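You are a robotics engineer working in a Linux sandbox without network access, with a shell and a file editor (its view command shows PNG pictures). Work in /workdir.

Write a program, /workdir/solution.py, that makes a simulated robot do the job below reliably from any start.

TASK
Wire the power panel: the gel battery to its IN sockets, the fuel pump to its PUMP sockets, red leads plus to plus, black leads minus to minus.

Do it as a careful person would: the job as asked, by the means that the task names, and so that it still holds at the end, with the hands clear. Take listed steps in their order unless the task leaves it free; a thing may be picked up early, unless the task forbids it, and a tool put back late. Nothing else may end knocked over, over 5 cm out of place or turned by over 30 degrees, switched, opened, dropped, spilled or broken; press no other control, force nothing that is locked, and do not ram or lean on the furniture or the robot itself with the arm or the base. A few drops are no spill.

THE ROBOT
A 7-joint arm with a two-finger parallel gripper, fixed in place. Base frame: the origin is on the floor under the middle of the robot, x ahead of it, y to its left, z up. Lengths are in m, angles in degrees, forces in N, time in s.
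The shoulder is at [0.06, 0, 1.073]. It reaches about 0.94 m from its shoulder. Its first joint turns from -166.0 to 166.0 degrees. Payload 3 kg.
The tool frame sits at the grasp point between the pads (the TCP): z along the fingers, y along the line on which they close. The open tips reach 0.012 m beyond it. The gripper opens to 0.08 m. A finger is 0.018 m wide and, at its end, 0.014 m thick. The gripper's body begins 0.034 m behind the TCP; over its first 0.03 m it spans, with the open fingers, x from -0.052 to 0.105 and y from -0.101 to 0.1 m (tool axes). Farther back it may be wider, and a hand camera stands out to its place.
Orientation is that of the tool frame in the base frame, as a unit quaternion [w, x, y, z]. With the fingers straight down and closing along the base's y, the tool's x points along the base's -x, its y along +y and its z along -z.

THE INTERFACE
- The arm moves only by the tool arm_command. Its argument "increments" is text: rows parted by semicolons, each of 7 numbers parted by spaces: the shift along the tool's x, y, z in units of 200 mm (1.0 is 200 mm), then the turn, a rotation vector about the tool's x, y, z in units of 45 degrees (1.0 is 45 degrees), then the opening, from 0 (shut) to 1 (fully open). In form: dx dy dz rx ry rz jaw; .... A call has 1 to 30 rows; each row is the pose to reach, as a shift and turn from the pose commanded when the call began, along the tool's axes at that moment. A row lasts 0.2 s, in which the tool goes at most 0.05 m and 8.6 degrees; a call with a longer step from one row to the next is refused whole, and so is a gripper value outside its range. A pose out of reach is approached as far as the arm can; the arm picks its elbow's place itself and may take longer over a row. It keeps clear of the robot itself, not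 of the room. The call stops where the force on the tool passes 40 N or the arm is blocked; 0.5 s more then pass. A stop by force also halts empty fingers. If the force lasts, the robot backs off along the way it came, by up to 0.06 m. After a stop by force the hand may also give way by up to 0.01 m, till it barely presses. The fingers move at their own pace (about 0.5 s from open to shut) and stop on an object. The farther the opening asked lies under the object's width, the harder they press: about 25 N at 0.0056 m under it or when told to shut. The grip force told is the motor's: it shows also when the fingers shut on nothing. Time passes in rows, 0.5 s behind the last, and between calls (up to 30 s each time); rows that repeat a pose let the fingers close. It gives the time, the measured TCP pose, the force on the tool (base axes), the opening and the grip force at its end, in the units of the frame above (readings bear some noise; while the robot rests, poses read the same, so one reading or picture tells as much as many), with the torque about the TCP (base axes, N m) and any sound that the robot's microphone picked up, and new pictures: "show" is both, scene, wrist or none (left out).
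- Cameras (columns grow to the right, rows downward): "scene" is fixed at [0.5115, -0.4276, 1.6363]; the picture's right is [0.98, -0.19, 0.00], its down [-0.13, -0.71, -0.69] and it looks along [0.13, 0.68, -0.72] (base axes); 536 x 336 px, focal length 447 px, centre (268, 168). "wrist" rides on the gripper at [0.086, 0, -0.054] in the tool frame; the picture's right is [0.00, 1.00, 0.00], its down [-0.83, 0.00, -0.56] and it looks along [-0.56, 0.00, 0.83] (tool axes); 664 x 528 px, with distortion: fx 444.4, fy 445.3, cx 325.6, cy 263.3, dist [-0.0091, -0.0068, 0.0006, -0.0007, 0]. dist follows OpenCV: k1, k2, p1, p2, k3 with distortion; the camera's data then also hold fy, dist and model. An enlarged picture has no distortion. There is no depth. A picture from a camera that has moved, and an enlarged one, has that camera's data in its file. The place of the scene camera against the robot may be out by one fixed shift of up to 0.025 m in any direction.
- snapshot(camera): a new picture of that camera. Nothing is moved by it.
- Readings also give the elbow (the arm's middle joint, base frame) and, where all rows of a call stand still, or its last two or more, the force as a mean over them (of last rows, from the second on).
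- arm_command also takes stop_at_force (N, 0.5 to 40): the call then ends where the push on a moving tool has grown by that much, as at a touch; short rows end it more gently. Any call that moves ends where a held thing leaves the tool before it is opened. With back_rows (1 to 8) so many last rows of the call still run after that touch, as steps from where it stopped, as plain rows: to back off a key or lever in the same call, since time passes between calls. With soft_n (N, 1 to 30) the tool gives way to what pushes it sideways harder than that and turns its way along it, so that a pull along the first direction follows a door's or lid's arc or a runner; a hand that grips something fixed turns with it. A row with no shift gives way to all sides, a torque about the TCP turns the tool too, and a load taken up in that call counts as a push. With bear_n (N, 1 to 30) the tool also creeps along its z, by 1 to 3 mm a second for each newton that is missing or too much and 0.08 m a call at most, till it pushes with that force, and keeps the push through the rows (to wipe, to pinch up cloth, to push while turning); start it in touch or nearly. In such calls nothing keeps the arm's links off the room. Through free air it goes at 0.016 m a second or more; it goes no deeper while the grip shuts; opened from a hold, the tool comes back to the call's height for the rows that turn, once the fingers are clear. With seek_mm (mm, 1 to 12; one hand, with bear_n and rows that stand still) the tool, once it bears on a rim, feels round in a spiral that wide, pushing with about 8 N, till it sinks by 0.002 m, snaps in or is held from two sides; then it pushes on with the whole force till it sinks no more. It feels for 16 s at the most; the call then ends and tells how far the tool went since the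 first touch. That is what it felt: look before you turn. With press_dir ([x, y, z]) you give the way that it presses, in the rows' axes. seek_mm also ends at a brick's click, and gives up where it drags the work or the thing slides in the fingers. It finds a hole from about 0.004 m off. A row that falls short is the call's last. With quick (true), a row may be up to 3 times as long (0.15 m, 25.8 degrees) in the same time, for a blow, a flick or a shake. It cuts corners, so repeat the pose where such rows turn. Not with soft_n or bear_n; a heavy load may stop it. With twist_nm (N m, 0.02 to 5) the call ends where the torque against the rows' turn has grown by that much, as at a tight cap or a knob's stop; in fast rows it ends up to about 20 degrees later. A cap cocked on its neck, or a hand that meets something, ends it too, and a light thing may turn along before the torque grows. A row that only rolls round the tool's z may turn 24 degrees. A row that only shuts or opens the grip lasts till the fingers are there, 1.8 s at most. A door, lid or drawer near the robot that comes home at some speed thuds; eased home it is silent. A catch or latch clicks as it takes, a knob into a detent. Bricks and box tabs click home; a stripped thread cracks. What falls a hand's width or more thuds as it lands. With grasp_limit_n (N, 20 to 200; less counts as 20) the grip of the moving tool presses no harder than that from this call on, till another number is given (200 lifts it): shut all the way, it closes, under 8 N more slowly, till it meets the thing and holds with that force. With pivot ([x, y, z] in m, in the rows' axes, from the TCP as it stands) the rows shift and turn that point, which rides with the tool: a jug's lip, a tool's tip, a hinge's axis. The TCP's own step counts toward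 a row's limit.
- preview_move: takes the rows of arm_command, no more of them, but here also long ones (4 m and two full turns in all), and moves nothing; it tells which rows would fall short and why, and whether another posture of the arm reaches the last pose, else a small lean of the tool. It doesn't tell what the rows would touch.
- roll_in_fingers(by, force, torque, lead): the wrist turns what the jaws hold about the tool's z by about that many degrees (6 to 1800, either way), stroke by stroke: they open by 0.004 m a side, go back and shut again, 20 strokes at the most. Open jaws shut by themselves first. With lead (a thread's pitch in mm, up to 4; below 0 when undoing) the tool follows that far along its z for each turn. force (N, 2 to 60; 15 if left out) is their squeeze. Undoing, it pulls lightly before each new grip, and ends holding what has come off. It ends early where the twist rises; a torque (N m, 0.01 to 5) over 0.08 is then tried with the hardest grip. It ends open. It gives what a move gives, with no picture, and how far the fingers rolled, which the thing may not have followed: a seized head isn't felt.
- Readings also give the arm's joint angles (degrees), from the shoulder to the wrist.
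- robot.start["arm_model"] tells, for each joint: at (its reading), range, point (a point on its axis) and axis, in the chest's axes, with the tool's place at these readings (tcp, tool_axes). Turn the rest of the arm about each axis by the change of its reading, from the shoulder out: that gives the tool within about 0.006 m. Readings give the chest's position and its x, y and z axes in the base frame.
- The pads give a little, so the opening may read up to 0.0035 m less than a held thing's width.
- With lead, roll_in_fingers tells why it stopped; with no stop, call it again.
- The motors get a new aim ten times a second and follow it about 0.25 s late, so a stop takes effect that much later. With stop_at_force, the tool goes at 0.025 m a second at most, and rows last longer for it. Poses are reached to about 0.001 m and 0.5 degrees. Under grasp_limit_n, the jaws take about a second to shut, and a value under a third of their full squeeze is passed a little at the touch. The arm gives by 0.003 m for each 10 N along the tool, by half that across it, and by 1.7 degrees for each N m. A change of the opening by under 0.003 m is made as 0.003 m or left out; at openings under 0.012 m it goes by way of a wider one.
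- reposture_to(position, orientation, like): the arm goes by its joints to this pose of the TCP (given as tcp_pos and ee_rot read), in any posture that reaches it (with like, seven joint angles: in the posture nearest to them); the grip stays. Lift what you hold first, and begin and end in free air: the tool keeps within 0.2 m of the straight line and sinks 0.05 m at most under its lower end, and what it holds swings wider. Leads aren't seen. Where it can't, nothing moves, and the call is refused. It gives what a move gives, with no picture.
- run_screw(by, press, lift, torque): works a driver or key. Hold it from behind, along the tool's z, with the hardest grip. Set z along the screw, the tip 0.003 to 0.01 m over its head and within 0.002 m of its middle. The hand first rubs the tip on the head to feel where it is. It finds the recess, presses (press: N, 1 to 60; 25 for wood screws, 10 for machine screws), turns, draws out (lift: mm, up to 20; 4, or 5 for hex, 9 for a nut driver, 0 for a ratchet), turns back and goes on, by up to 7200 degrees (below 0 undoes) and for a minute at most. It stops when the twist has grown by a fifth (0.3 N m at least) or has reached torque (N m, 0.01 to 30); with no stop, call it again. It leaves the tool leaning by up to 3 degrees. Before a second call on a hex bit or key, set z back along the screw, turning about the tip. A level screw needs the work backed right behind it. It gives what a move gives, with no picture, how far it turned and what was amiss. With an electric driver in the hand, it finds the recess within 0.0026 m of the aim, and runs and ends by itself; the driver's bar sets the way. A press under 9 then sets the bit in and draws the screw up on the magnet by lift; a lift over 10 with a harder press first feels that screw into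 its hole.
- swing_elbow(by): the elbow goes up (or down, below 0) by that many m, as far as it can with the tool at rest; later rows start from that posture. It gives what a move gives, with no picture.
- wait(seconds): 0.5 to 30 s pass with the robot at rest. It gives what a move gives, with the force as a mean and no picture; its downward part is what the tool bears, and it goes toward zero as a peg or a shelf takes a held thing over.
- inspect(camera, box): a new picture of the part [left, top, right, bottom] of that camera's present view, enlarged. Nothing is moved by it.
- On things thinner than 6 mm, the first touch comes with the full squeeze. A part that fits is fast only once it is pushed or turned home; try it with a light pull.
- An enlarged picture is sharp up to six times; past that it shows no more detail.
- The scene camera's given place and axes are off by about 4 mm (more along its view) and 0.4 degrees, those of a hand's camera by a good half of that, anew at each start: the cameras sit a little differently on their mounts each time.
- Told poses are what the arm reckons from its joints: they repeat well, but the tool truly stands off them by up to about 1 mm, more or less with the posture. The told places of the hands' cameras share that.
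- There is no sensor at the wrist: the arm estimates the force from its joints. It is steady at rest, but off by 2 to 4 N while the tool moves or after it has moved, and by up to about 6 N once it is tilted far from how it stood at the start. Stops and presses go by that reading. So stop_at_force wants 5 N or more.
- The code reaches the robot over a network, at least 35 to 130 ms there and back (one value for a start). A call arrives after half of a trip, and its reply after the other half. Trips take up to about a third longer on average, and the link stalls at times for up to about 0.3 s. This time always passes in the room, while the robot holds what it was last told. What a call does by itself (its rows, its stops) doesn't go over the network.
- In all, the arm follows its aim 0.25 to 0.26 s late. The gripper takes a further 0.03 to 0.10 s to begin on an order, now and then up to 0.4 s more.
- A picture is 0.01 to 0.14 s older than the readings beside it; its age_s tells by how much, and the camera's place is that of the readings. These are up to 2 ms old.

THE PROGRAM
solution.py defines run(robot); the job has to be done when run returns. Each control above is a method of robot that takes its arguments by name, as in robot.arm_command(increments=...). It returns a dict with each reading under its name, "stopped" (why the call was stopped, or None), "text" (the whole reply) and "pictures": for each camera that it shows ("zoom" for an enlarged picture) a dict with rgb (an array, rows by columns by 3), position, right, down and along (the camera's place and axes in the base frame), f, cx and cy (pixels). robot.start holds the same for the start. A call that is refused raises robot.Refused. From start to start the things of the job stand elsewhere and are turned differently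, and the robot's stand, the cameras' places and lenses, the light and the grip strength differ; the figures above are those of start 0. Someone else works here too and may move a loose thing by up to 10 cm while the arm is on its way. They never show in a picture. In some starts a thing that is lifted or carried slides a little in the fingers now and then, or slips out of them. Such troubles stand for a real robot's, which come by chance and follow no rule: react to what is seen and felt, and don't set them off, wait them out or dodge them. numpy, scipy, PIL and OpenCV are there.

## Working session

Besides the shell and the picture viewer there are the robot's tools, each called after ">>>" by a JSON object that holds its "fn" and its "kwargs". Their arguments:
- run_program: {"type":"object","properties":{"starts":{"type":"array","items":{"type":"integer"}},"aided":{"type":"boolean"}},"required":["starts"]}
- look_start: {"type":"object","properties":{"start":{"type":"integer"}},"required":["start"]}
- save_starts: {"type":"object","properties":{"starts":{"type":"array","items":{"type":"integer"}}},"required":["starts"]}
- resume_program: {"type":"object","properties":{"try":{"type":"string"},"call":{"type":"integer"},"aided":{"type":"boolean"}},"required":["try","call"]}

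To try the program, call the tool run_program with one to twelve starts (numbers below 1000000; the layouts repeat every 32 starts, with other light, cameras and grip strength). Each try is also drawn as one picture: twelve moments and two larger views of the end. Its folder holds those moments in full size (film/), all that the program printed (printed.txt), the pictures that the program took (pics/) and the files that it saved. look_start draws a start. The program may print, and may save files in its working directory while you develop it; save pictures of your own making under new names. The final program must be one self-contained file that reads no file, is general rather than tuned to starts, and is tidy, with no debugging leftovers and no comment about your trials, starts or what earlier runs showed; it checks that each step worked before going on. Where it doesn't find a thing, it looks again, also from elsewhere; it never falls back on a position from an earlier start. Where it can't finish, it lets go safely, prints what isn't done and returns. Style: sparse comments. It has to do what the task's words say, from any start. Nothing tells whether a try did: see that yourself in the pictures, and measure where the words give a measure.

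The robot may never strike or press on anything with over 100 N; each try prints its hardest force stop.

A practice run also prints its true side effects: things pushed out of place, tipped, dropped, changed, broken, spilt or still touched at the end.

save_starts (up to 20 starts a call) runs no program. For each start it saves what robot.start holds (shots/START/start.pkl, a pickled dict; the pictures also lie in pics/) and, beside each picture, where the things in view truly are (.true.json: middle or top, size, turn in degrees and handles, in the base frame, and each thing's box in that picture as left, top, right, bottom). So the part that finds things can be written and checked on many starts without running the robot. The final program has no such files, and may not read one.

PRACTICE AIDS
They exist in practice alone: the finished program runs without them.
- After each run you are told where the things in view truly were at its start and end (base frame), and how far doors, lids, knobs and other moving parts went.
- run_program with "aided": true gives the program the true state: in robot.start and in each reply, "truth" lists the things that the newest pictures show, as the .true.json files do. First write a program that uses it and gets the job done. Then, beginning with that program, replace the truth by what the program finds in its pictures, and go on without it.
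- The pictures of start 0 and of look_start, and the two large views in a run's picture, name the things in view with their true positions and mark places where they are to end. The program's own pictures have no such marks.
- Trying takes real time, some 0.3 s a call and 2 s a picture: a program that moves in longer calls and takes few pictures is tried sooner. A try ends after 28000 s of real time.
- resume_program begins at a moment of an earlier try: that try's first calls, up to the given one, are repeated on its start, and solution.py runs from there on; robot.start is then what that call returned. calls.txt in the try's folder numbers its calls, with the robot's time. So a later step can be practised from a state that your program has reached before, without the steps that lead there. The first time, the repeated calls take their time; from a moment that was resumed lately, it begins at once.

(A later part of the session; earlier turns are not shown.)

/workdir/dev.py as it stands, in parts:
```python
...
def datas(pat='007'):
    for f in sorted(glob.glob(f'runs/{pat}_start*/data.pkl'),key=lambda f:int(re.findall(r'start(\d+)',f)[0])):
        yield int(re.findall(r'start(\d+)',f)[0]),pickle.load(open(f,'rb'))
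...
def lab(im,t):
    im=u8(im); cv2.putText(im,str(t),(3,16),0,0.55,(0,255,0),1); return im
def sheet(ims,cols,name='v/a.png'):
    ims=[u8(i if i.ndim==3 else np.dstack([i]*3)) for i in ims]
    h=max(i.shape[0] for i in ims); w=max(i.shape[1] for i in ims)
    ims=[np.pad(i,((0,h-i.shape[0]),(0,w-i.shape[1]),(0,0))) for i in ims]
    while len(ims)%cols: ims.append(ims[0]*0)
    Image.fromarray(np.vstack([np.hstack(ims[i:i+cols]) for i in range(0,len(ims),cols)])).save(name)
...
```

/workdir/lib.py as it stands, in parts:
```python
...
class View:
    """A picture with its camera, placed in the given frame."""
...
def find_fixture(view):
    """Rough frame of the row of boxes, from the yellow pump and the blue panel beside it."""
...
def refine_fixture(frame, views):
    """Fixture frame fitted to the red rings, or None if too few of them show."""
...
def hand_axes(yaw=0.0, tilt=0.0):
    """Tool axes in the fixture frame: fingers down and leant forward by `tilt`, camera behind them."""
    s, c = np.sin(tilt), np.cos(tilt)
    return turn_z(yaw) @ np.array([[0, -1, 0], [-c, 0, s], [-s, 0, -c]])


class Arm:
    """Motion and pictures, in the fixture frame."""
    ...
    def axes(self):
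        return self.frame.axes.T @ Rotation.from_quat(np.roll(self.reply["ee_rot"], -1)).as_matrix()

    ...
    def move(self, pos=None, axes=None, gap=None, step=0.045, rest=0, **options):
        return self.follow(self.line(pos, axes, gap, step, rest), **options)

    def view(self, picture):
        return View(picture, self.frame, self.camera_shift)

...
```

```bash
cd /workdir && ls && ls src runs && cat src/a_head.py src/b_cam.py src/c_fix.py src/d_ring.py
```

```text
S0.npy
base0.py
cam0.py
dev.py
e1.py
e2.py
e3.py
e4.py
lib.py
mk.sh
mont.py
pics
runs
sheet.py
shifts.npy
shots
solution.py
src
start0
t_plug.py
v
runs:
002_start1
004_start0
005_start0
006_start0
007_start1
007_start10
007_start14
007_start15
007_start17
007_start21
007_start26
007_start3
007_start30
007_start5
007_start6
007_start9

src:
a_head.py
b_cam.py
c_fix.py
d_ring.py
e_plug.py
m_arm.py
"""Wire the power panel: battery to IN, fuel pump to PUMP, red to plus, black to minus.

Lengths are in metres. The fixture frame has its origin on the bench under the GLOW plus
socket, x along the row of boxes, y into their front faces and z up.
"""
import heapq
import itertools

import cv2
import numpy as np
from scipy import ndimage
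from scipy.optimize import least_squares, minimize
from scipy.spatial.transform import Rotation

UP = np.array([0.0, 0.0, 1.0])
BENCH_HEIGHT = 0.82
SOCKET_HEIGHT = 0.048
PAIR_PITCH = 0.034
PLUS_X = {"battery": -0.220, "IN": -0.095, "GLOW": 0.0, "PUMP": 0.095, "pump": 0.230}


def turn_z(angle):
    c, s = np.cos(angle), np.sin(angle)
    return np.array([[c, -s, 0.0], [s, c, 0.0], [0.0, 0.0, 1.0]])


def grid(*axes):
    return np.stack(np.meshgrid(*axes, indexing="ij"), -1).reshape(-1, len(axes))


class Frame:
    def __init__(self, origin=(0.0, 0.0, 0.0), axes=np.eye(3)):
        self.origin, self.axes = np.array(origin, float), axes

    def local(self, point):
        return (np.asarray(point, float) - self.origin) @ self.axes

    def world(self, point):
        return self.origin + np.asarray(point, float) @ self.axes.T


class View:
    """A picture with its camera, placed in the given frame."""

    def __init__(self, picture, frame=Frame(), shift=(0.0, 0.0, 0.0)):
        self.picture = picture
        self.rgb = np.asarray(picture["rgb"], np.float32)
        u, _, vt = np.linalg.svd(np.array([picture[k] for k in ("right", "down", "along")], float))
        self.axes = u @ vt @ frame.axes
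        self.eye = frame.local(picture["position"]) + np.asarray(shift) @ self.axes
        self.focal = np.array([picture["f"], picture.get("fy", picture["f"])])
        self.centre = np.array([picture["cx"], picture["cy"]])
        self.dist = np.array(picture.get("dist", np.zeros(5)), float)

    def pixels(self, points):
        q = (np.asarray(points, float) - self.eye) @ self.axes.T
        depth = np.maximum(q[..., 2], 1e-3)
        x, y = q[..., 0] / depth, q[..., 1] / depth
        r2 = np.minimum(x * x + y * y, 2.0)
        k1, k2, p1, p2, k3 = self.dist
        gain = 1 + r2 * (k1 + r2 * (k2 + r2 * k3))
        xd = x * gain + 2 * p1 * x * y + p2 * (r2 + 2 * x * x)
        yd = y * gain + p1 * (r2 + 2 * y * y) + 2 * p2 * x * y
        return np.stack([xd, yd], -1) * self.focal + self.centre

    def rays(self, pixels):
        matrix = np.array([[self.focal[0], 0, self.centre[0]], [0, self.focal[1], self.centre[1]], [0, 0, 1]])
        flat = cv2.undistortPoints(np.array(pixels, float).reshape(-1, 1, 2), matrix, self.dist).reshape(-1, 2)
        return (np.c_[flat, np.ones(len(flat))] @ self.axes).reshape(np.shape(pixels)[:-1] + (3,))

    def on_plane(self, pixels, axis, level):
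        rays = self.rays(pixels)
        return self.eye + rays * ((level - self.eye[axis]) / rays[..., axis])[..., None]

    def sees(self, points, margin=0):
        px = self.pixels(points)
        return np.all((px >= margin) & (px <= np.array(self.rgb.shape[1::-1]) - 1 - margin), -1)

    def sample(self, points, image=None):
        return pick(self.rgb if image is None else image, self.pixels(points))


def pick(image, pixels):
    """Bilinear values of an image at any array of pixels."""
    flat = np.clip(pixels, -10, 4000).astype(np.float32).reshape(-1, 2)
    rows = np.pad(flat, ((0, -len(flat) % 512), (0, 0))).reshape(-1, 512, 2)
    values = cv2.remap(image, rows, None, cv2.INTER_LINEAR, borderMode=cv2.BORDER_REPLICATE)
    return values.reshape((-1,) + image.shape[2:])[:len(flat)].reshape(pixels.shape[:-1] + image.shape[2:])


def blur(image, sigma):
    return cv2.GaussianBlur(image, (0, 0), sigma)


def ramp(value, low, high):
    return np.clip((value - low) / (high - low), 0, 1)


def redness(rgb):
    return (rgb[..., 0] - np.maximum(rgb[..., 1], rgb[..., 2])) / (rgb[..., 0] + 25)


def find_fixture(view):
    """Rough frame of the row of boxes, from the yellow pump and the blue panel beside it."""
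    rgb = blur(view.rgb, 0.8)
    red, green, blue = np.moveaxis(rgb, -1, 0)
    top = rgb.max(-1) + 20
    yellow = ramp((green - blue) / top, 0.3, 0.45) * ramp(green / (red + 1), 0.62, 0.72)
    navy = ramp((blue - red) / top, 0.15, 0.35)
    plain = 1 - ramp(np.ptp(rgb, axis=-1) / top, 0.15, 0.3)
    wood = ramp((red - blue) / top, 0.15, 0.3)
    maps = [blur(m, 1.0) for m in (yellow, navy, plain, wood)]
    heights = [0.02, 0.05, 0.08]
    parts = [
        (0, grid(np.linspace(0.198, 0.293, 6), [0], heights), 2.0),
        (1, grid(np.linspace(-0.116, 0.151, 12), [0], heights), 2.0),
        (2, grid(np.linspace(-0.11, 0.145, 10), [0.012, 0.045], [0.097]), 1.0),
        (2, grid(np.linspace(0.205, 0.285, 4), [0.012, 0.035], [0.097]), 0.5),
        (2, grid(np.linspace(-0.295, -0.16, 6), [0], heights), 0.5),
        (2, grid(np.linspace(-0.12, 0.3, 12), [-0.022], [0]), 1.0),
        (3, grid(np.linspace(-0.31, 0.31, 14), [-0.005], [0.006]), 0.5),
    ]

    def best_of(poses):
        cos, sin = np.cos(poses[:, 2:]), np.sin(poses[:, 2:])
        total = np.zeros(len(poses))
        for index, points, weight in parts:
            x, y, z = points.T
            world = np.stack([poses[:, :1] + cos * x - sin * y, poses[:, 1:2] + sin * x + cos * y,
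                              np.tile(BENCH_HEIGHT + z, (len(poses), 1))], -1)
            total += weight * (view.sample(world, maps[index]) * view.sees(world)).mean(1)
        facing = (poses[:, 1] - view.eye[1]) * cos[:, 0] - (poses[:, 0] - view.eye[0]) * sin[:, 0] > 0
        total *= facing / sum(weight for *_, weight in parts)
        return total.max(), poses[total.argmax()]

    count, _, stats, centres = cv2.connectedComponentsWithStats((yellow > 0.5).astype(np.uint8))
    found = []
    for k in sorted(range(1, count), key=lambda k: -stats[k, cv2.CC_STAT_AREA])[:4]:
        pump = view.on_plane(centres[k], 2, BENCH_HEIGHT + 0.055)
        if np.hypot(*pump[:2]) > 1.3:
            continue
        dx, dy, yaw = grid(np.arange(0.215, 0.28, 0.01), np.arange(-0.02, 0.041, 0.01), np.radians(np.arange(0, 360, 2))).T
        poses = np.c_[pump[0] - np.cos(yaw) * dx + np.sin(yaw) * dy, pump[1] - np.sin(yaw) * dx - np.cos(yaw) * dy, yaw]
        steps = np.arange(-4, 5)
        found.append(best_of(best_of(poses)[1] + grid(steps * 0.003, steps * 0.003, steps * 0.008)))
    score, pose = max(found, key=lambda item: item[0], default=(0, None))
    return (Frame([pose[0], pose[1], BENCH_HEIGHT], turn_z(pose[2])), score) if score > 0.7 else (None, score)


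def peak(scores):
    """Place of the highest score, to a fraction of a cell."""
    index = np.array(np.unravel_index(scores.argmax(), scores.shape))
    place = index.astype(float)
    for axis, step in enumerate(np.eye(scores.ndim, dtype=int)):
        if 0 < index[axis] < scores.shape[axis] - 1:
            before, middle, after = (scores[tuple(index + k * step)] for k in (-1, 0, 1))
            place[axis] += 0.5 * (before - after) / min(before - 2 * middle + after, -1e-9)
    return place


def find_ring(view, image, guess, reach, bands, cell):
    """Middle of the pattern of (inner radius, outer radius, value) bands near `guess` on the front face."""
    half = round(1.25 * bands[-1][1] / cell)
    span = half + round(reach / cell)
    radius = np.hypot(*np.ogrid[-half:half + 1, -half:half + 1]) * cell
    template = sum(value * ((radius >= inner) & (radius < outer)) for inner, outer, value in bands)
    steps = np.arange(-span, span + 1) * cell
    patch = view.sample(guess + grid(steps, [0], steps).reshape(len(steps), len(steps), 3), image)
    scores = cv2.matchTemplate(patch, blur(template.astype(np.float32), 1.5), cv2.TM_CCOEFF_NORMED)
    dx, dz = (peak(scores) - (span - half)) * cell
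    centre = guess + [dx, 0, dz]
    return centre if scores.max() > 0.68 and view.sees(centre, 25) else None


def refine_fixture(frame, views):
    """Fixture frame fitted to the red rings, or None if too few of them show."""
    seen = []
    for view in views:
        red = redness(view.rgb)
        for x in PLUS_X.values():
            ring = np.array([x, 0, SOCKET_HEIGHT])
            centre = find_ring(view, red, ring, 0.035, [(0.0045, 0.009, 1)], 0.0003) if view.sees(ring) else None
            if centre is not None:
                seen.append((view, ring, view.pixels(centre)))
    if len({ring[0] for _, ring, _ in seen}) < 4:
        return None

    def errors(q):
        return np.concatenate([view.pixels(q[:3] + turn_z(q[3]) @ ring) - pixel for view, ring, pixel in seen])

    fit = least_squares(errors, np.zeros(4), loss="soft_l1", x_scale=0.01)
    return Frame(frame.world(fit.x[:3]), frame.axes @ turn_z(fit.x[3])) if np.median(np.abs(fit.fun)) < 2 else None


def find_hole(view, guess):
    return find_ring(view, view.rgb.mean(-1), guess, 0.004, [(0, 0.0023, -0.8), (0.0025, 0.0032, 1)], 0.0001)


def camera_shift(views, gap):
    """Error of the hand camera's told place, from the edges between the white fingers and their pads.

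    The views are given in the tool frame.
    """
    slope = sum(cv2.Sobel(blur(np.log(view.rgb.mean(-1) + 20), 1.0), cv2.CV_32F, 1, 0) for view in views)
    edge = np.r_[grid([0.009], [gap / 2 + 0.0094], np.linspace(-0.004, 0.007, 16)),
                 grid(np.linspace(-0.003, 0.007, 16), [gap / 2 + 0.008], [-0.0062])]
    points, side = np.r_[edge, edge * [1, -1, 1]], np.repeat([1, -1], len(edge))
    view = views[0]

    def contrast(shifts, image):
        return (view.sample(points - (shifts @ view.axes)[..., None, :], image) * side).mean(-1)

    across, along = np.arange(-14, 15) * 0.0005, np.arange(-28, 29) * 0.0005
    shifts = grid(across, across, along)
    best = shifts[contrast(shifts, blur(slope, 1.5)).argmax()]
    for step in (0.0002, 0.00004):
        shifts = best + grid(*[np.arange(-6, 7) * step] * 3)
        best = shifts[contrast(shifts, slope).argmax()]
    return best
```

```bash
cd /workdir && cat src/e_plug.py src/m_arm.py dev.py t_plug.py e4.py mk.sh
```

```text
# A plug's own axes: y runs from the cord to the pin's tip, with the origin half way along the plug.
PLUG_HALF_WIDTH, PLUG_ROUNDING = 0.006, 0.0017
PLUG_REAR, PLUG_FRONT, PLUG_TIP, PLUG_TAIL = -0.021, 0.005, 0.021, -0.031


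def wrap(angle):
    return (angle + np.pi) % (2 * np.pi) - np.pi


def plug_points(poses, points):
    """Points of plugs that lie on the bench at the (x, y, yaw) poses."""
    poses, (x, y, z) = np.asarray(poses), np.moveaxis(np.asarray(points, float), -1, 0)
    cos, sin = np.cos(poses[..., 2:]), np.sin(poses[..., 2:])
    return np.stack([poses[..., :1] + cos * x - sin * y, poses[..., 1:2] + sin * x + cos * y,
                     PLUG_HALF_WIDTH + z + 0 * cos], -1)


class BenchPicture:
    """Finds the loose plugs in a picture of the bench."""

    def __init__(self, view):
        self.view = view
        self.log = blur(np.log(view.rgb + 8), 0.6)
        red = redness(blur(view.rgb, 0.7))
        shade = self.off_bench(self.log.mean(-1))
        tint = self.off_bench(blur(self.log[..., 2] - self.log[..., 1], 1.3))
        black = np.maximum(ramp(-shade, 0.08, 0.35), ramp(-tint, 0.01, 0.04) * (1 - ramp(shade, 0.35, 0.5)))
        self.maps = {"red": ramp(red, 0.22, 0.34), "black": black * (1 - ramp(red, 0.08, 0.16))}

    @staticmethod
    def off_bench(image):
        return image - cv2.resize(ndimage.median_filter(blur(image, 2)[::8, ::8], 13), image.shape[::-1])

    def edge_score(self, poses, reach):
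        """How well all parts of a plug's outline show at each pose."""
        sight = plug_points(poses, [[0, -0.008, 0]])[:, 0] - self.view.eye
        across = np.cos(poses[:, 2]) * sight[:, 0] + np.sin(poses[:, 2]) * sight[:, 1]
        normal = np.stack([-sight[:, 2], 0 * across, across], -1)[:, None] / np.hypot(across, sight[:, 2])[:, None, None]
        corner = (PLUG_HALF_WIDTH - PLUG_ROUNDING) * np.sign(normal) + PLUG_ROUNDING * normal
        steps = np.linspace(0, 1, 5)[:, None]
        along = np.array([0.0, 1.0, 0.0])
        parts = []
        for side in (-1, 1):
            parts += [((-0.018 + 0.02 * steps) * along + side * corner, normal),
                      ((0.012 + 0.007 * steps) * along + side * 0.002 * normal, normal),
                      ((-0.0255 - 0.005 * steps) * along + side * (0.0038 - 0.001 * steps) * normal, normal)]
        for y in (PLUG_FRONT - 0.0005, PLUG_REAR + 0.0005):
            parts.append(((steps - 0.5) * [0.008, 0, 0] + [0, y, 0.0055] + 0 * normal, along + 0 * normal))
        points = np.concatenate([p for p, _ in parts], 1)
        offsets = reach * np.concatenate([n + 0 * p for p, n in parts], 1)
        step = (self.view.sample(plug_points(poses, points + offsets), self.log)
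                - self.view.sample(plug_points(poses, points - offsets), self.log))
        step = np.sqrt((step ** 2).mean(-1))
        strength = (step / (step + 0.2)).reshape(len(poses), len(parts), -1).mean(-1)
        return np.exp(np.log(strength + 0.02) @ (np.array([2, 1, 1, 2, 1, 1, 2, 2]) / 12))

    def colour_score(self, poses, colour):
        body = self.view.sample(plug_points(poses, grid([-0.0035, 0, 0.0035], [-0.017, -0.008, 0.001], [0.006])), self.maps[colour])
        cone = self.view.sample(plug_points(poses, grid([0], [-0.026, -0.029, -0.032], [0.001])), self.maps[colour])
        return np.sqrt(np.minimum(2 * body.mean(-1), 1) * np.minimum(1.5 * cone.mean(-1), 1))

    def fit(self, poses, colour):
        """Score and pose of the best plug among or next to the poses."""
        scores = self.edge_score(poses, 0.0013) * self.colour_score(poses, colour)
        pose = poses[scores.argmax()]
        if scores.max() > 0.2:
            for step, reach in ((0.0006, 0.0008), (0.00025, 0.0006)):
                poses = pose + grid(*[np.arange(-3, 4) * step] * 2, np.arange(-3, 4) * step * 50)
                pose = poses[self.edge_score(poses, reach).argmax()]
        return float((self.edge_score(pose[None], 0.0008) * self.colour_score(pose[None], colour))[0]), pose

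    def blobs(self, colour):
        """Poses where a patch of the colour has about a plug body's shape."""
        xs, ys = np.arange(-0.5, 0.5, 0.0015), np.arange(-0.26, 0.08, 0.0015)
        points = grid(xs, ys, [PLUG_HALF_WIDTH]).reshape(len(xs), len(ys), 3)
        free = (points[..., 1] < -0.008) | (np.abs(points[..., 0]) > 0.33)
        flat = (self.view.sample(points, self.maps[colour]) * self.view.sees(points) * free).astype(np.float32)
        dx, dy = np.mgrid[-15:16, -15:16] * 0.0015
        yaws, responses = np.radians(np.arange(0, 180, 15)), []
        for yaw in yaws:
            across, along = np.abs(dx * np.cos(yaw) + dy * np.sin(yaw)), np.abs(dy * np.cos(yaw) - dx * np.sin(yaw))
            inside, beside = (across < 0.0065) & (along < 0.014), (across > 0.011) & (across < 0.016) & (along < 0.014)
            responses.append(cv2.filter2D(flat, -1, inside / inside.sum() - 0.5 * beside / beside.sum()))
        best = np.max(responses, 0)
        i, j = np.nonzero((best == ndimage.maximum_filter(best, 11)) & (best > 0.35))
        order = np.argsort(-best[i, j])[:24]
        return np.c_[xs[i], ys[j], yaws[np.argmax(responses, 0)[i, j]]][order]

    def plugs(self, colour):
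        """Scores and poses of the plugs of one colour."""
        tries = grid(np.arange(-4, 5) * 0.0015, np.arange(-7, 8) * 0.002, np.radians([-18, -9, 0, 9, 18]))
        found = []
        for x, y, yaw in self.blobs(colour):
            poses = []
            for heading in (yaw, yaw + np.pi):
                body = [x, y] + tries[:, :2] @ turn_z(heading)[:2, :2].T
                yaws = wrap(heading + tries[:, 2])
                poses.append(np.c_[body + 0.008 * np.c_[-np.sin(yaws), np.cos(yaws)], yaws])
            found.append(self.fit(np.concatenate(poses), colour))
        kept = []
        for score, pose in sorted(found, key=lambda item: -item[0]):
            whole = self.view.sees(plug_points(pose, [[0, PLUG_TIP, 0], [0, PLUG_TAIL, 0]]), 4).all()
            if score > 0.2 and whole and all(apart(pose, other) > 0.0115 for _, other in kept):
                kept.append((score, pose))
        return kept


def apart(pose, other):
    """Least distance between the axes of two plug bodies."""
    axis = grid([0], np.linspace(PLUG_REAR, PLUG_FRONT, 7), [0])
    return np.linalg.norm(plug_points(pose, axis)[:, None] - plug_points(other, axis), axis=-1).min()


def hand_axes(yaw=0.0, tilt=0.0):
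    """Tool axes in the fixture frame: fingers down and leant forward by `tilt`, camera behind them."""
    s, c = np.sin(tilt), np.cos(tilt)
    return turn_z(yaw) @ np.array([[0, -1, 0], [-c, 0, s], [-s, 0, -c]])


class Arm:
    """Motion and pictures, in the fixture frame."""

    def __init__(self, robot):
        self.robot, self.reply = robot, robot.start
        self.frame, self.camera_shift = Frame(), np.zeros(3)
        self.gap = min(robot.start["opening"], 0.08)

    @property
    def pos(self):
        return self.frame.local(self.reply["tcp_pos"])

    @property
    def axes(self):
        return self.frame.axes.T @ Rotation.from_quat(np.roll(self.reply["ee_rot"], -1)).as_matrix()

    @property
    def force(self):
        return np.array(self.reply["contact_force"]) @ self.frame.axes

    def line(self, pos=None, axes=None, gap=None, step=0.045, rest=0, after=None):
        """Poses, one for each row, that lead straight to the given one."""
        path = list(after or [])
        pos0, axes0, gap0 = path[-1] if path else (self.pos, self.axes, self.gap)
        shift = np.zeros(3) if pos is None else np.asarray(pos, float) - pos0
        turn = np.zeros(3) if axes is None else Rotation.from_matrix(axes0.T @ axes).as_rotvec()
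        count = max(1, int(np.ceil(max(np.linalg.norm(shift) / step, np.linalg.norm(turn) / 0.135))))
        for t in np.arange(1, count + 1) / count:
            path.append((pos0 + t * shift, axes0 @ Rotation.from_rotvec(t * turn).as_matrix(), gap0 if gap is None else gap))
        return path + path[-1:] * rest

    def follow(self, path, **options):
        """Run the poses; True if nothing stopped the arm."""
        while path:
            pos0, axes0 = self.pos, self.axes
            rows = [[*((pos - pos0) @ axes0 / 0.2), *(Rotation.from_matrix(axes0.T @ axes).as_rotvec() / (np.pi / 4)), gap / 0.08]
                    for pos, axes, gap in path[:30]]
            self.reply = self.robot.arm_command(increments="; ".join(" ".join(f"{v:.5f}" for v in row) for row in rows), **options)
            self.gap, path = path[len(rows) - 1][2], path[30:]
            if self.reply["stopped"]:
                return False
        return True

    def move(self, pos=None, axes=None, gap=None, step=0.045, rest=0, **options):
        return self.follow(self.line(pos, axes, gap, step, rest), **options)

    def view(self, picture):
        return View(picture, self.frame, self.camera_shift)

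    def look(self):
        return self.view(self.robot.snapshot(camera="wrist")["pictures"]["wrist"])

    def zoom(self, box):
        return self.view(self.robot.inspect(camera="wrist", box=[int(v) for v in box])["pictures"]["zoom"])

import pickle,glob,re,time
from lib import *
from PIL import Image
np.set_printoptions(precision=3,suppress=True,linewidth=200)
def datas(pat='007'):
    for f in sorted(glob.glob(f'runs/{pat}_start*/data.pkl'),key=lambda f:int(re.findall(r'start(\d+)',f)[0])):
        yield int(re.findall(r'start(\d+)',f)[0]),pickle.load(open(f,'rb'))
def u8(a): return np.ascontiguousarray(np.clip(a,0,255).astype(np.uint8))
def lab(im,t):
    im=u8(im); cv2.putText(im,str(t),(3,16),0,0.55,(0,255,0),1); return im
def sheet(ims,cols,name='v/a.png'):
    ims=[u8(i if i.ndim==3 else np.dstack([i]*3)) for i in ims]
    h=max(i.shape[0] for i in ims); w=max(i.shape[1] for i in ims)
    ims=[np.pad(i,((0,h-i.shape[0]),(0,w-i.shape[1]),(0,0))) for i in ims]
    while len(ims)%cols: ims.append(ims[0]*0)
    Image.fromarray(np.vstack([np.hstack(ims[i:i+cols]) for i in range(0,len(ims),cols)])).save(name)
def toolframe(rep): return Frame(rep['tcp_pos'],Rotation.from_quat(np.roll(rep['ee_rot'],-1)).as_matrix())
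def fyaw(fr): return np.arctan2(fr.axes[1,0],fr.axes[0,0])
def prep(D):
    sh=D['shots']; S=camera_shift([View(sh[f's{i}']['pic'],toolframe(sh[f's{i}']['reply'])) for i in range(3)],0.08)
    fr=Frame(D['frame'][0],turn_z(D['frame'][1])); fr=refine_fixture(fr,[View(sh[f's{i}']['pic'],fr,S) for i in range(3)])
    return S,fr
def truth_plugs(D,fr):
    T={}
    for s in D['shots'].values():
        for t in s['truth']:
            if 'plug' in t['name']: T[tuple(t['centre'])]=t
    P=[]
    for t in T.values():
        c=fr.local(t['centre']); yaw=(np.radians(t['yaw'])-fyaw(fr)+np.pi)%(2*np.pi)-np.pi
        P.append((t['name'].split()[0],np.array([c[0],c[1],yaw])))
    return sorted(P,key=lambda p:p[1][0])
from dev import *
import sys
E={'s':[],'h':[]}; FP=[]; miss=[]; T=[]
for s,D in datas():
    S,fr=prep(D); P=truth_plugs(D,fr)
    for n,sh in D['shots'].items():
        if n[0] not in 'sh' or n[1:] in ('1','3','5','7') and n[0]=='h': continue
        t=time.time(); v=View(sh['pic'],fr,S); B=BenchPicture(v)
        for col in ('red','black'):
            F=B.plugs(col); used=set()
            for c,q in P:
                if c!=col: continue
                m=[i for i,(sc,p) in enumerate(F) if np.hypot(*(p-q)[:2])<0.006 and abs(wrap(p[2]-q[2]))<0.3]
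                pts=plug_points(q,[[0,0.021,0],[0,-0.031,0]])
                vis=v.sees(pts,6).all() and v.pixels(pts)[:,1].max()<375 and np.linalg.norm(pts[0]-v.eye)<0.36
                used|=set(m)
                if m and vis:
                    d=F[m[0]][1]-q; E[n[0]].append((col=='red',F[m[0]][0],*(d[:2]@turn_z(q[2])[:2,:2]*1000),np.degrees(wrap(d[2]))))
                elif vis: miss.append((s,n,col,q.round(3),round(B.fit(q+grid([-.001,0,.001],[-.001,0,.001],[0]),col)[0],2)))
            FP+=[(round(F[i][0],2),s,n,col,F[i][1].round(3)) for i in range(len(F)) if i not in used]
        T.append(time.time()-t)
for k in E:
    for r in (1,0):
        e=np.array([x[1:] for x in E[k] if x[0]==r]); print(k,'red' if r else 'black',len(e),'score',np.percentile(e[:,0],[0,5,50]).round(2),'mean',e[:,1:].mean(0).round(2),'sd',e[:,1:].std(0).round(2),'max',abs(e[:,1:]).max(0).round(1))
print('miss',len(miss)); [print('  ',m) for m in miss[:10]]
print('FP',len(FP)); [print('  ',m) for m in sorted(FP,key=lambda m:-m[0])[:10]]; print('time',np.mean(T))
import pickle
def run(robot):
    arm=Arm(robot); D={'start':robot.start,'shots':{}}
    def shot(n,box=None):
        r=robot.snapshot(camera='wrist') if box is None else robot.inspect(camera='wrist',box=box)
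        pic=r['pictures']['wrist' if box is None else 'zoom']
        D['shots'][n]=dict(pic=pic,reply={k:v for k,v in arm.reply.items() if k not in('pictures',)},truth=r.get('truth')); return pic
    arm.frame,_=find_fixture(View(robot.start['pictures']['scene']))
    pics=[]
    for i,x in enumerate([-0.24,0.0,0.26]):
        ok=arm.move([x,-0.075,0.21],hand_axes(0,0),gap=0.08,rest=1); pics.append(shot(f's{i}'))
    arm.frame=refine_fixture(arm.frame,[arm.view(p) for p in pics]); D['frame']=(arm.frame.origin,arm.frame.yaw)
    print(arm.frame.origin.round(4),np.degrees(arm.frame.yaw).round(2))
    T={}
    for s in D['shots'].values():
        for t in s['truth']:
            if 'plug' in t['name']: T[tuple(t['centre'])]=t
    tilt=np.radians(20)
    for n in ['pump','PUMP','IN','battery']:
        p=arm.line([PLUS_X[n]+0.017,-0.045,0.075],hand_axes(0,tilt),rest=1)
        arm.follow(p); shot(n)
    P=sorted(T.values(),key=lambda t:arm.frame.local(t['centre'])[0])
    for i,t in enumerate(P):
        if t['name'][0]=='r' and i>1: continue
        c=arm.frame.local(t['centre']); yaw=np.radians(t['yaw'])-arm.frame.yaw; yaw=(yaw+np.pi)%(2*np.pi)-np.pi
        g=c+turn_z(yaw)@[0,-0.012,0]; g[2]=0.095
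        if -g[1]<0.101*abs(np.sin(yaw))+0.025: g[2]=0.11; yaw*=0.3; g[1]=min(g[1],-0.06)
        arm.move(g,hand_axes(yaw,tilt),gap=0.026,rest=1); shot(f'h{i}')
    pickle.dump(D,open('data.pkl','wb'))
#!/bin/bash
cd /workdir; cat src/[a-x]_*.py > lib.py
```

View /workdir/start0/pics/000_scene.png

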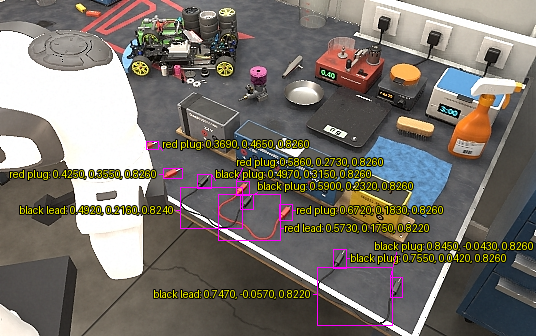

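```bash
cd /workdir && cat > t0.py <<'E'
from dev import *
ims=[]
for s,D in datas():
    if s in (1,5,9,14):
        for n in ('s0','s1','s2'): ims.append(lab(D['shots'][n]['pic']['rgb'][::-1,::-1],f'{s}{n}'))
sheet(ims[:6],3)
sheet(ims[6:],3,'v/b.png')
print(D['shots']['s1']['truth'])
E
python3 t0.py; cat shots/3/pics/*scene.true.json | head -c 3000
```

```text
[{'name': 'red lead', 'centre': [0.389, 0.406, 0.822], 'corners': [[0.46, 0.439, 0.826], [0.339, 0.466, 0.826], [0.322, 0.406, 0.821], [0.45, 0.378, 0.822]], 'top_z': 0.826}, {'name': 'red plug', 'centre': [0.346, 0.494, 0.826], 'size': [0.012, 0.012, 0.042], 'yaw': -13.0, 'tilt': 90, 'foot_top_z': [0.82, 0.832]}, {'name': 'red plug', 'centre': [0.467, 0.467, 0.826], 'size': [0.012, 0.012, 0.042], 'yaw': -13.0, 'tilt': 90, 'foot_top_z': [0.82, 0.832]}, {'name': 'black lead', 'centre': [0.522, 0.329, 0.822], 'corners': [[0.6, 0.32, 0.826], [0.511, 0.406, 0.826], [0.466, 0.368, 0.822], [0.559, 0.274, 0.822]], 'top_z': 0.826}, {'name': 'black plug', 'centre': [0.531, 0.427, 0.826], 'size': [0.012, 0.012, 0.042], 'yaw': -44.0, 'tilt': 90, 'foot_top_z': [0.82, 0.832]}, {'name': 'black plug', 'centre': [0.62, 0.34, 0.826], 'size': [0.012, 0.012, 0.042], 'yaw': -44.0, 'tilt': 90, 'foot_top_z': [0.82, 0.832]}, {'name': 'red lead', 'centre': [0.611, 0.175, 0.822], 'corners': [[0.689, 0.166, 0.826], [0.601, 0.253, 0.826], [0.554, 0.211, 0.822], [0.648, 0.119, 0.822]], 'top_z': 0.826}, {'name': 'red plug', 'centre': [0.621, 0.273, 0.826], 'size': [0.012, 0.012, 0.042], 'yaw': -45.0, 'tilt': 90, 'foot_top_z': [0.82, 0.832]}, {'name': 'red plug', 'centre': [0.709, 0.186, 0.826], 'size': [0.012, 0.012, 0.042], 'yaw': -45.0, 'tilt': 90, 'foot_top_z': [0.82, 0.832]}, {'name': 'black lead', 'centre': [0.76, 0.033, 0.822], 'corners':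 [[0.769, 0.111, 0.826], [0.716, 0.086, 0.822], [0.783, -0.029, 0.822], [0.833, 0.005, 0.826]], 'top_z': 0.826}, {'name': 'black plug', 'centre': [0.794, 0.126, 0.826], 'size': [0.012, 0.012, 0.042], 'yaw': -59.0, 'tilt': 90, 'foot_top_z': [0.82, 0.832]}, {'name': 'black plug', 'centre': [0.858, 0.02, 0.826], 'size': [0.012, 0.012, 0.042], 'yaw': -59.0, 'tilt': 90, 'foot_top_z': [0.82, 0.832]}, {'name': 'bench scale tare button', 'centre': [0.894, 0.442, 0.839], 'handles': [[0.894, 0.442, 0.841]], 'moves': 'slides', 'axis': [0.0, 0.0, -1.0], 'now': -0.0, 'shut_open': [0.0, 0.002]}, {'name': 'shop rag', 'centre': [0.975, 0.315, 0.823], 'corners': [[1.112, 0.318, 0.824], [0.97, 0.454, 0.823], [0.832, 0.311, 0.823], [0.975, 0.175, 0.823]], 'top_z': 0.826, 'own_corners': [[0.832, 0.311, 0.823], [0.975, 0.175, 0.823], [1.112, 0.318, 0.824], [0.97, 0.454, 0.823]], 'lies_open': 1.0}, {'name': 'nitro engine', 'centre': [0.663, 0.683, 0.865], 'size': [0.046, 0.095, 0.09], 'yaw': -65.0, 'tilt': 0, 'foot_top_z': [0.82, 0.91]}, {'name': 'bench scale', 'centre': [0.915, 0.541, 0.829], 'size': [0.17, 0.22, 0.018], 'yaw': -45.0, 'tilt': 0, 'foot_top_z': [0.82, 0.838]}]
{"time_s": 0.0, "things": [{"name": "red lead", "centre": [0.221, 0.359, 0.819], "corners": [[0.299, 0.361, 0.826], [0.199, 0.434, 0.826], [0.16, 0.386, 0.817], [0.266, 0.309, 0.82]], "top_z": 0.826, "box": [152, 174, 213, 212]}, {"name": "red plug", "centre": [0.216, 0.458, 0.826], "size": [0.012, 0.012, 0.042], "yaw": -36.0, "tilt": 90, "foot_top_z": [0.82, 0.832], "box": [167, 161, 179, 175]}, {"name": "red plug", "centre": [0.316, 0.385, 0.826], "size": [0.012, 0.012, 0.042], "yaw": -36.0, "tilt": 90, "foot_top_z": [0.82, 0.832], "box": [212, 175, 223, 190]}, {"name": "black lead", "centre": [0.477, 0.183, 0.823], "corners":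 [[0.472, 0.261, 0.826], [0.424, 0.227, 0.822], [0.509, 0.125, 0.823], [0.554, 0.167, 0.826]], "top_z": 0.826, "box": [276, 209, 343, 257]}, {"name": "black plug", "centre": [0.494, 0.279, 0.826], "size": [0.012, 0.012, 0.042], "yaw": -49.0, "tilt": 90, "foot_top_z": [0.82, 0.832], "box": [293, 196, 307, 210]}, {"name": "black plug", "centre": [0.575, 0.186, 0.826], "size": [0.012, 0.012, 0.042], "yaw": -48.0, "tilt": 90, "foot_top_z": [0.82, 0.832], "box": [341, 220, 354, 236]}, {"name": "red lead", "centre": [0.512, 0.149, 0.824], "corners": [[0.591, 0.144, 0.826], [0.499, 0.226, 0.826], [0.454, 0.182, 0.825], [0.552, 0.095, 0.825]], "top_z": 0.826, "box": [295, 219, 363, 265]}, {"name": "red plug", "centre": [0.518, 0.248, 0.826], "size": [0.012, 0.012, 0.042], "yaw": -41.0, "tilt": 90, "foot_top_z": [0.82, 0.832], "box": [309, 203, 319, 219]}, {"name": "red plug", "centre": [0.61, 0.165, 0.826], "size": [0.012, 0.012, 0.042], "yaw": -42.0, "tilt": 90, "foot_top_z": [0.82, 0.832], "box": [361, 224, 371, 242]}, {"name": "black lead", "centre": [0.651, -0.006, 0.822], "corners": [[0.722, 0.028, 0.826], [0.601, 0.055, 0.826], [0.582, -0.001, 0.821], [0.711, -0.032, 0.822]], "top_z": 0.826, "box": [381, 276, 458, 311]}, {"name": "black plug", "centre": [0.607, 0.083, 0.826], "size": [0.012, 0.012, 0.042], "yaw": -12.0, "tilt": 90, "foot_top_z": [0.82, 0.832], "box": [377, 255, 386, 277]}, {"name": "black plug", "centre": [0.728, 0.056, 0.826], "size": [0.012, 0.012, 0.042], "yaw": -12.0, "tilt": 90, "foot_top_z": [0.82, 0.832], "box": [438, 254, 448, 276]}]}
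```

View /workdir/v/a.png

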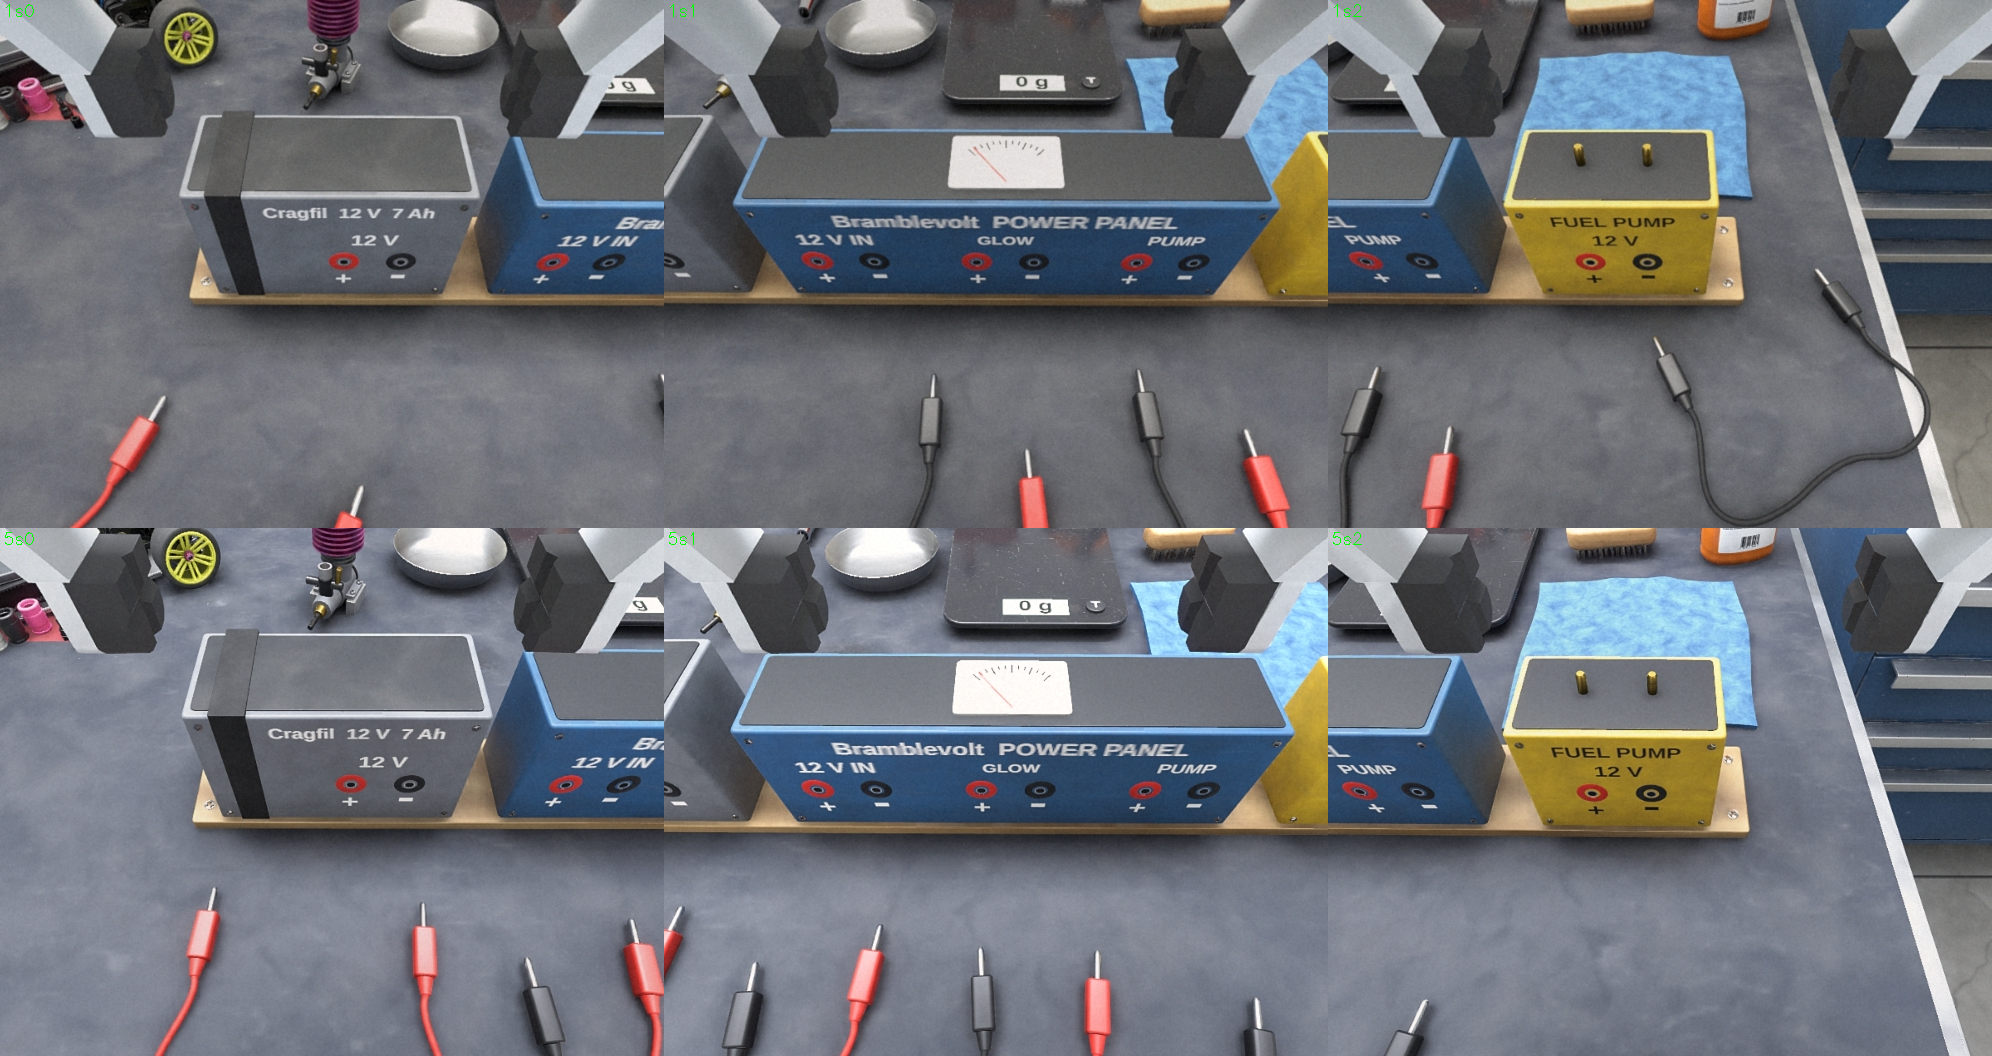

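```bash
cd /workdir && cat > e5.py <<'E'
import pickle
def run(robot):
    arm=Arm(robot); D={'start':robot.start,'shots':{}}
    def shot(n):
        r=robot.snapshot(camera='wrist'); pic=r['pictures']['wrist']
        D['shots'][n]=dict(pic=pic,reply={k:v for k,v in arm.reply.items() if k not in('pictures',)},truth=r.get('truth')); return pic
    arm.frame,_=find_fixture(View(robot.start['pictures']['scene']))
    pics=[]
    for i,x in enumerate([-0.15,0.15]):
        ok=arm.move([x,-0.11,0.21],hand_axes(0,0),gap=0.08,rest=1); pics.append(shot(f's{i}'))
    arm.frame=refine_fixture(arm.frame,[arm.view(p) for p in pics]); D['frame']=(arm.frame.origin,np.arctan2(arm.frame.axes[1,0],arm.frame.axes[0,0]))
    for i,x in enumerate([0.26,0.01,-0.24]):
        ok=arm.move([x,-0.108,0.25],hand_axes(0,np.radians(-20)),gap=0.08,rest=1); shot(f't{i}')
        if not ok: print(x,arm.reply['stopped'],arm.pos)
    pickle.dump(D,open('data.pkl','wb'))
E
./mk.sh; cat lib.py e5.py > solution.py
```

```text
(no output)
```

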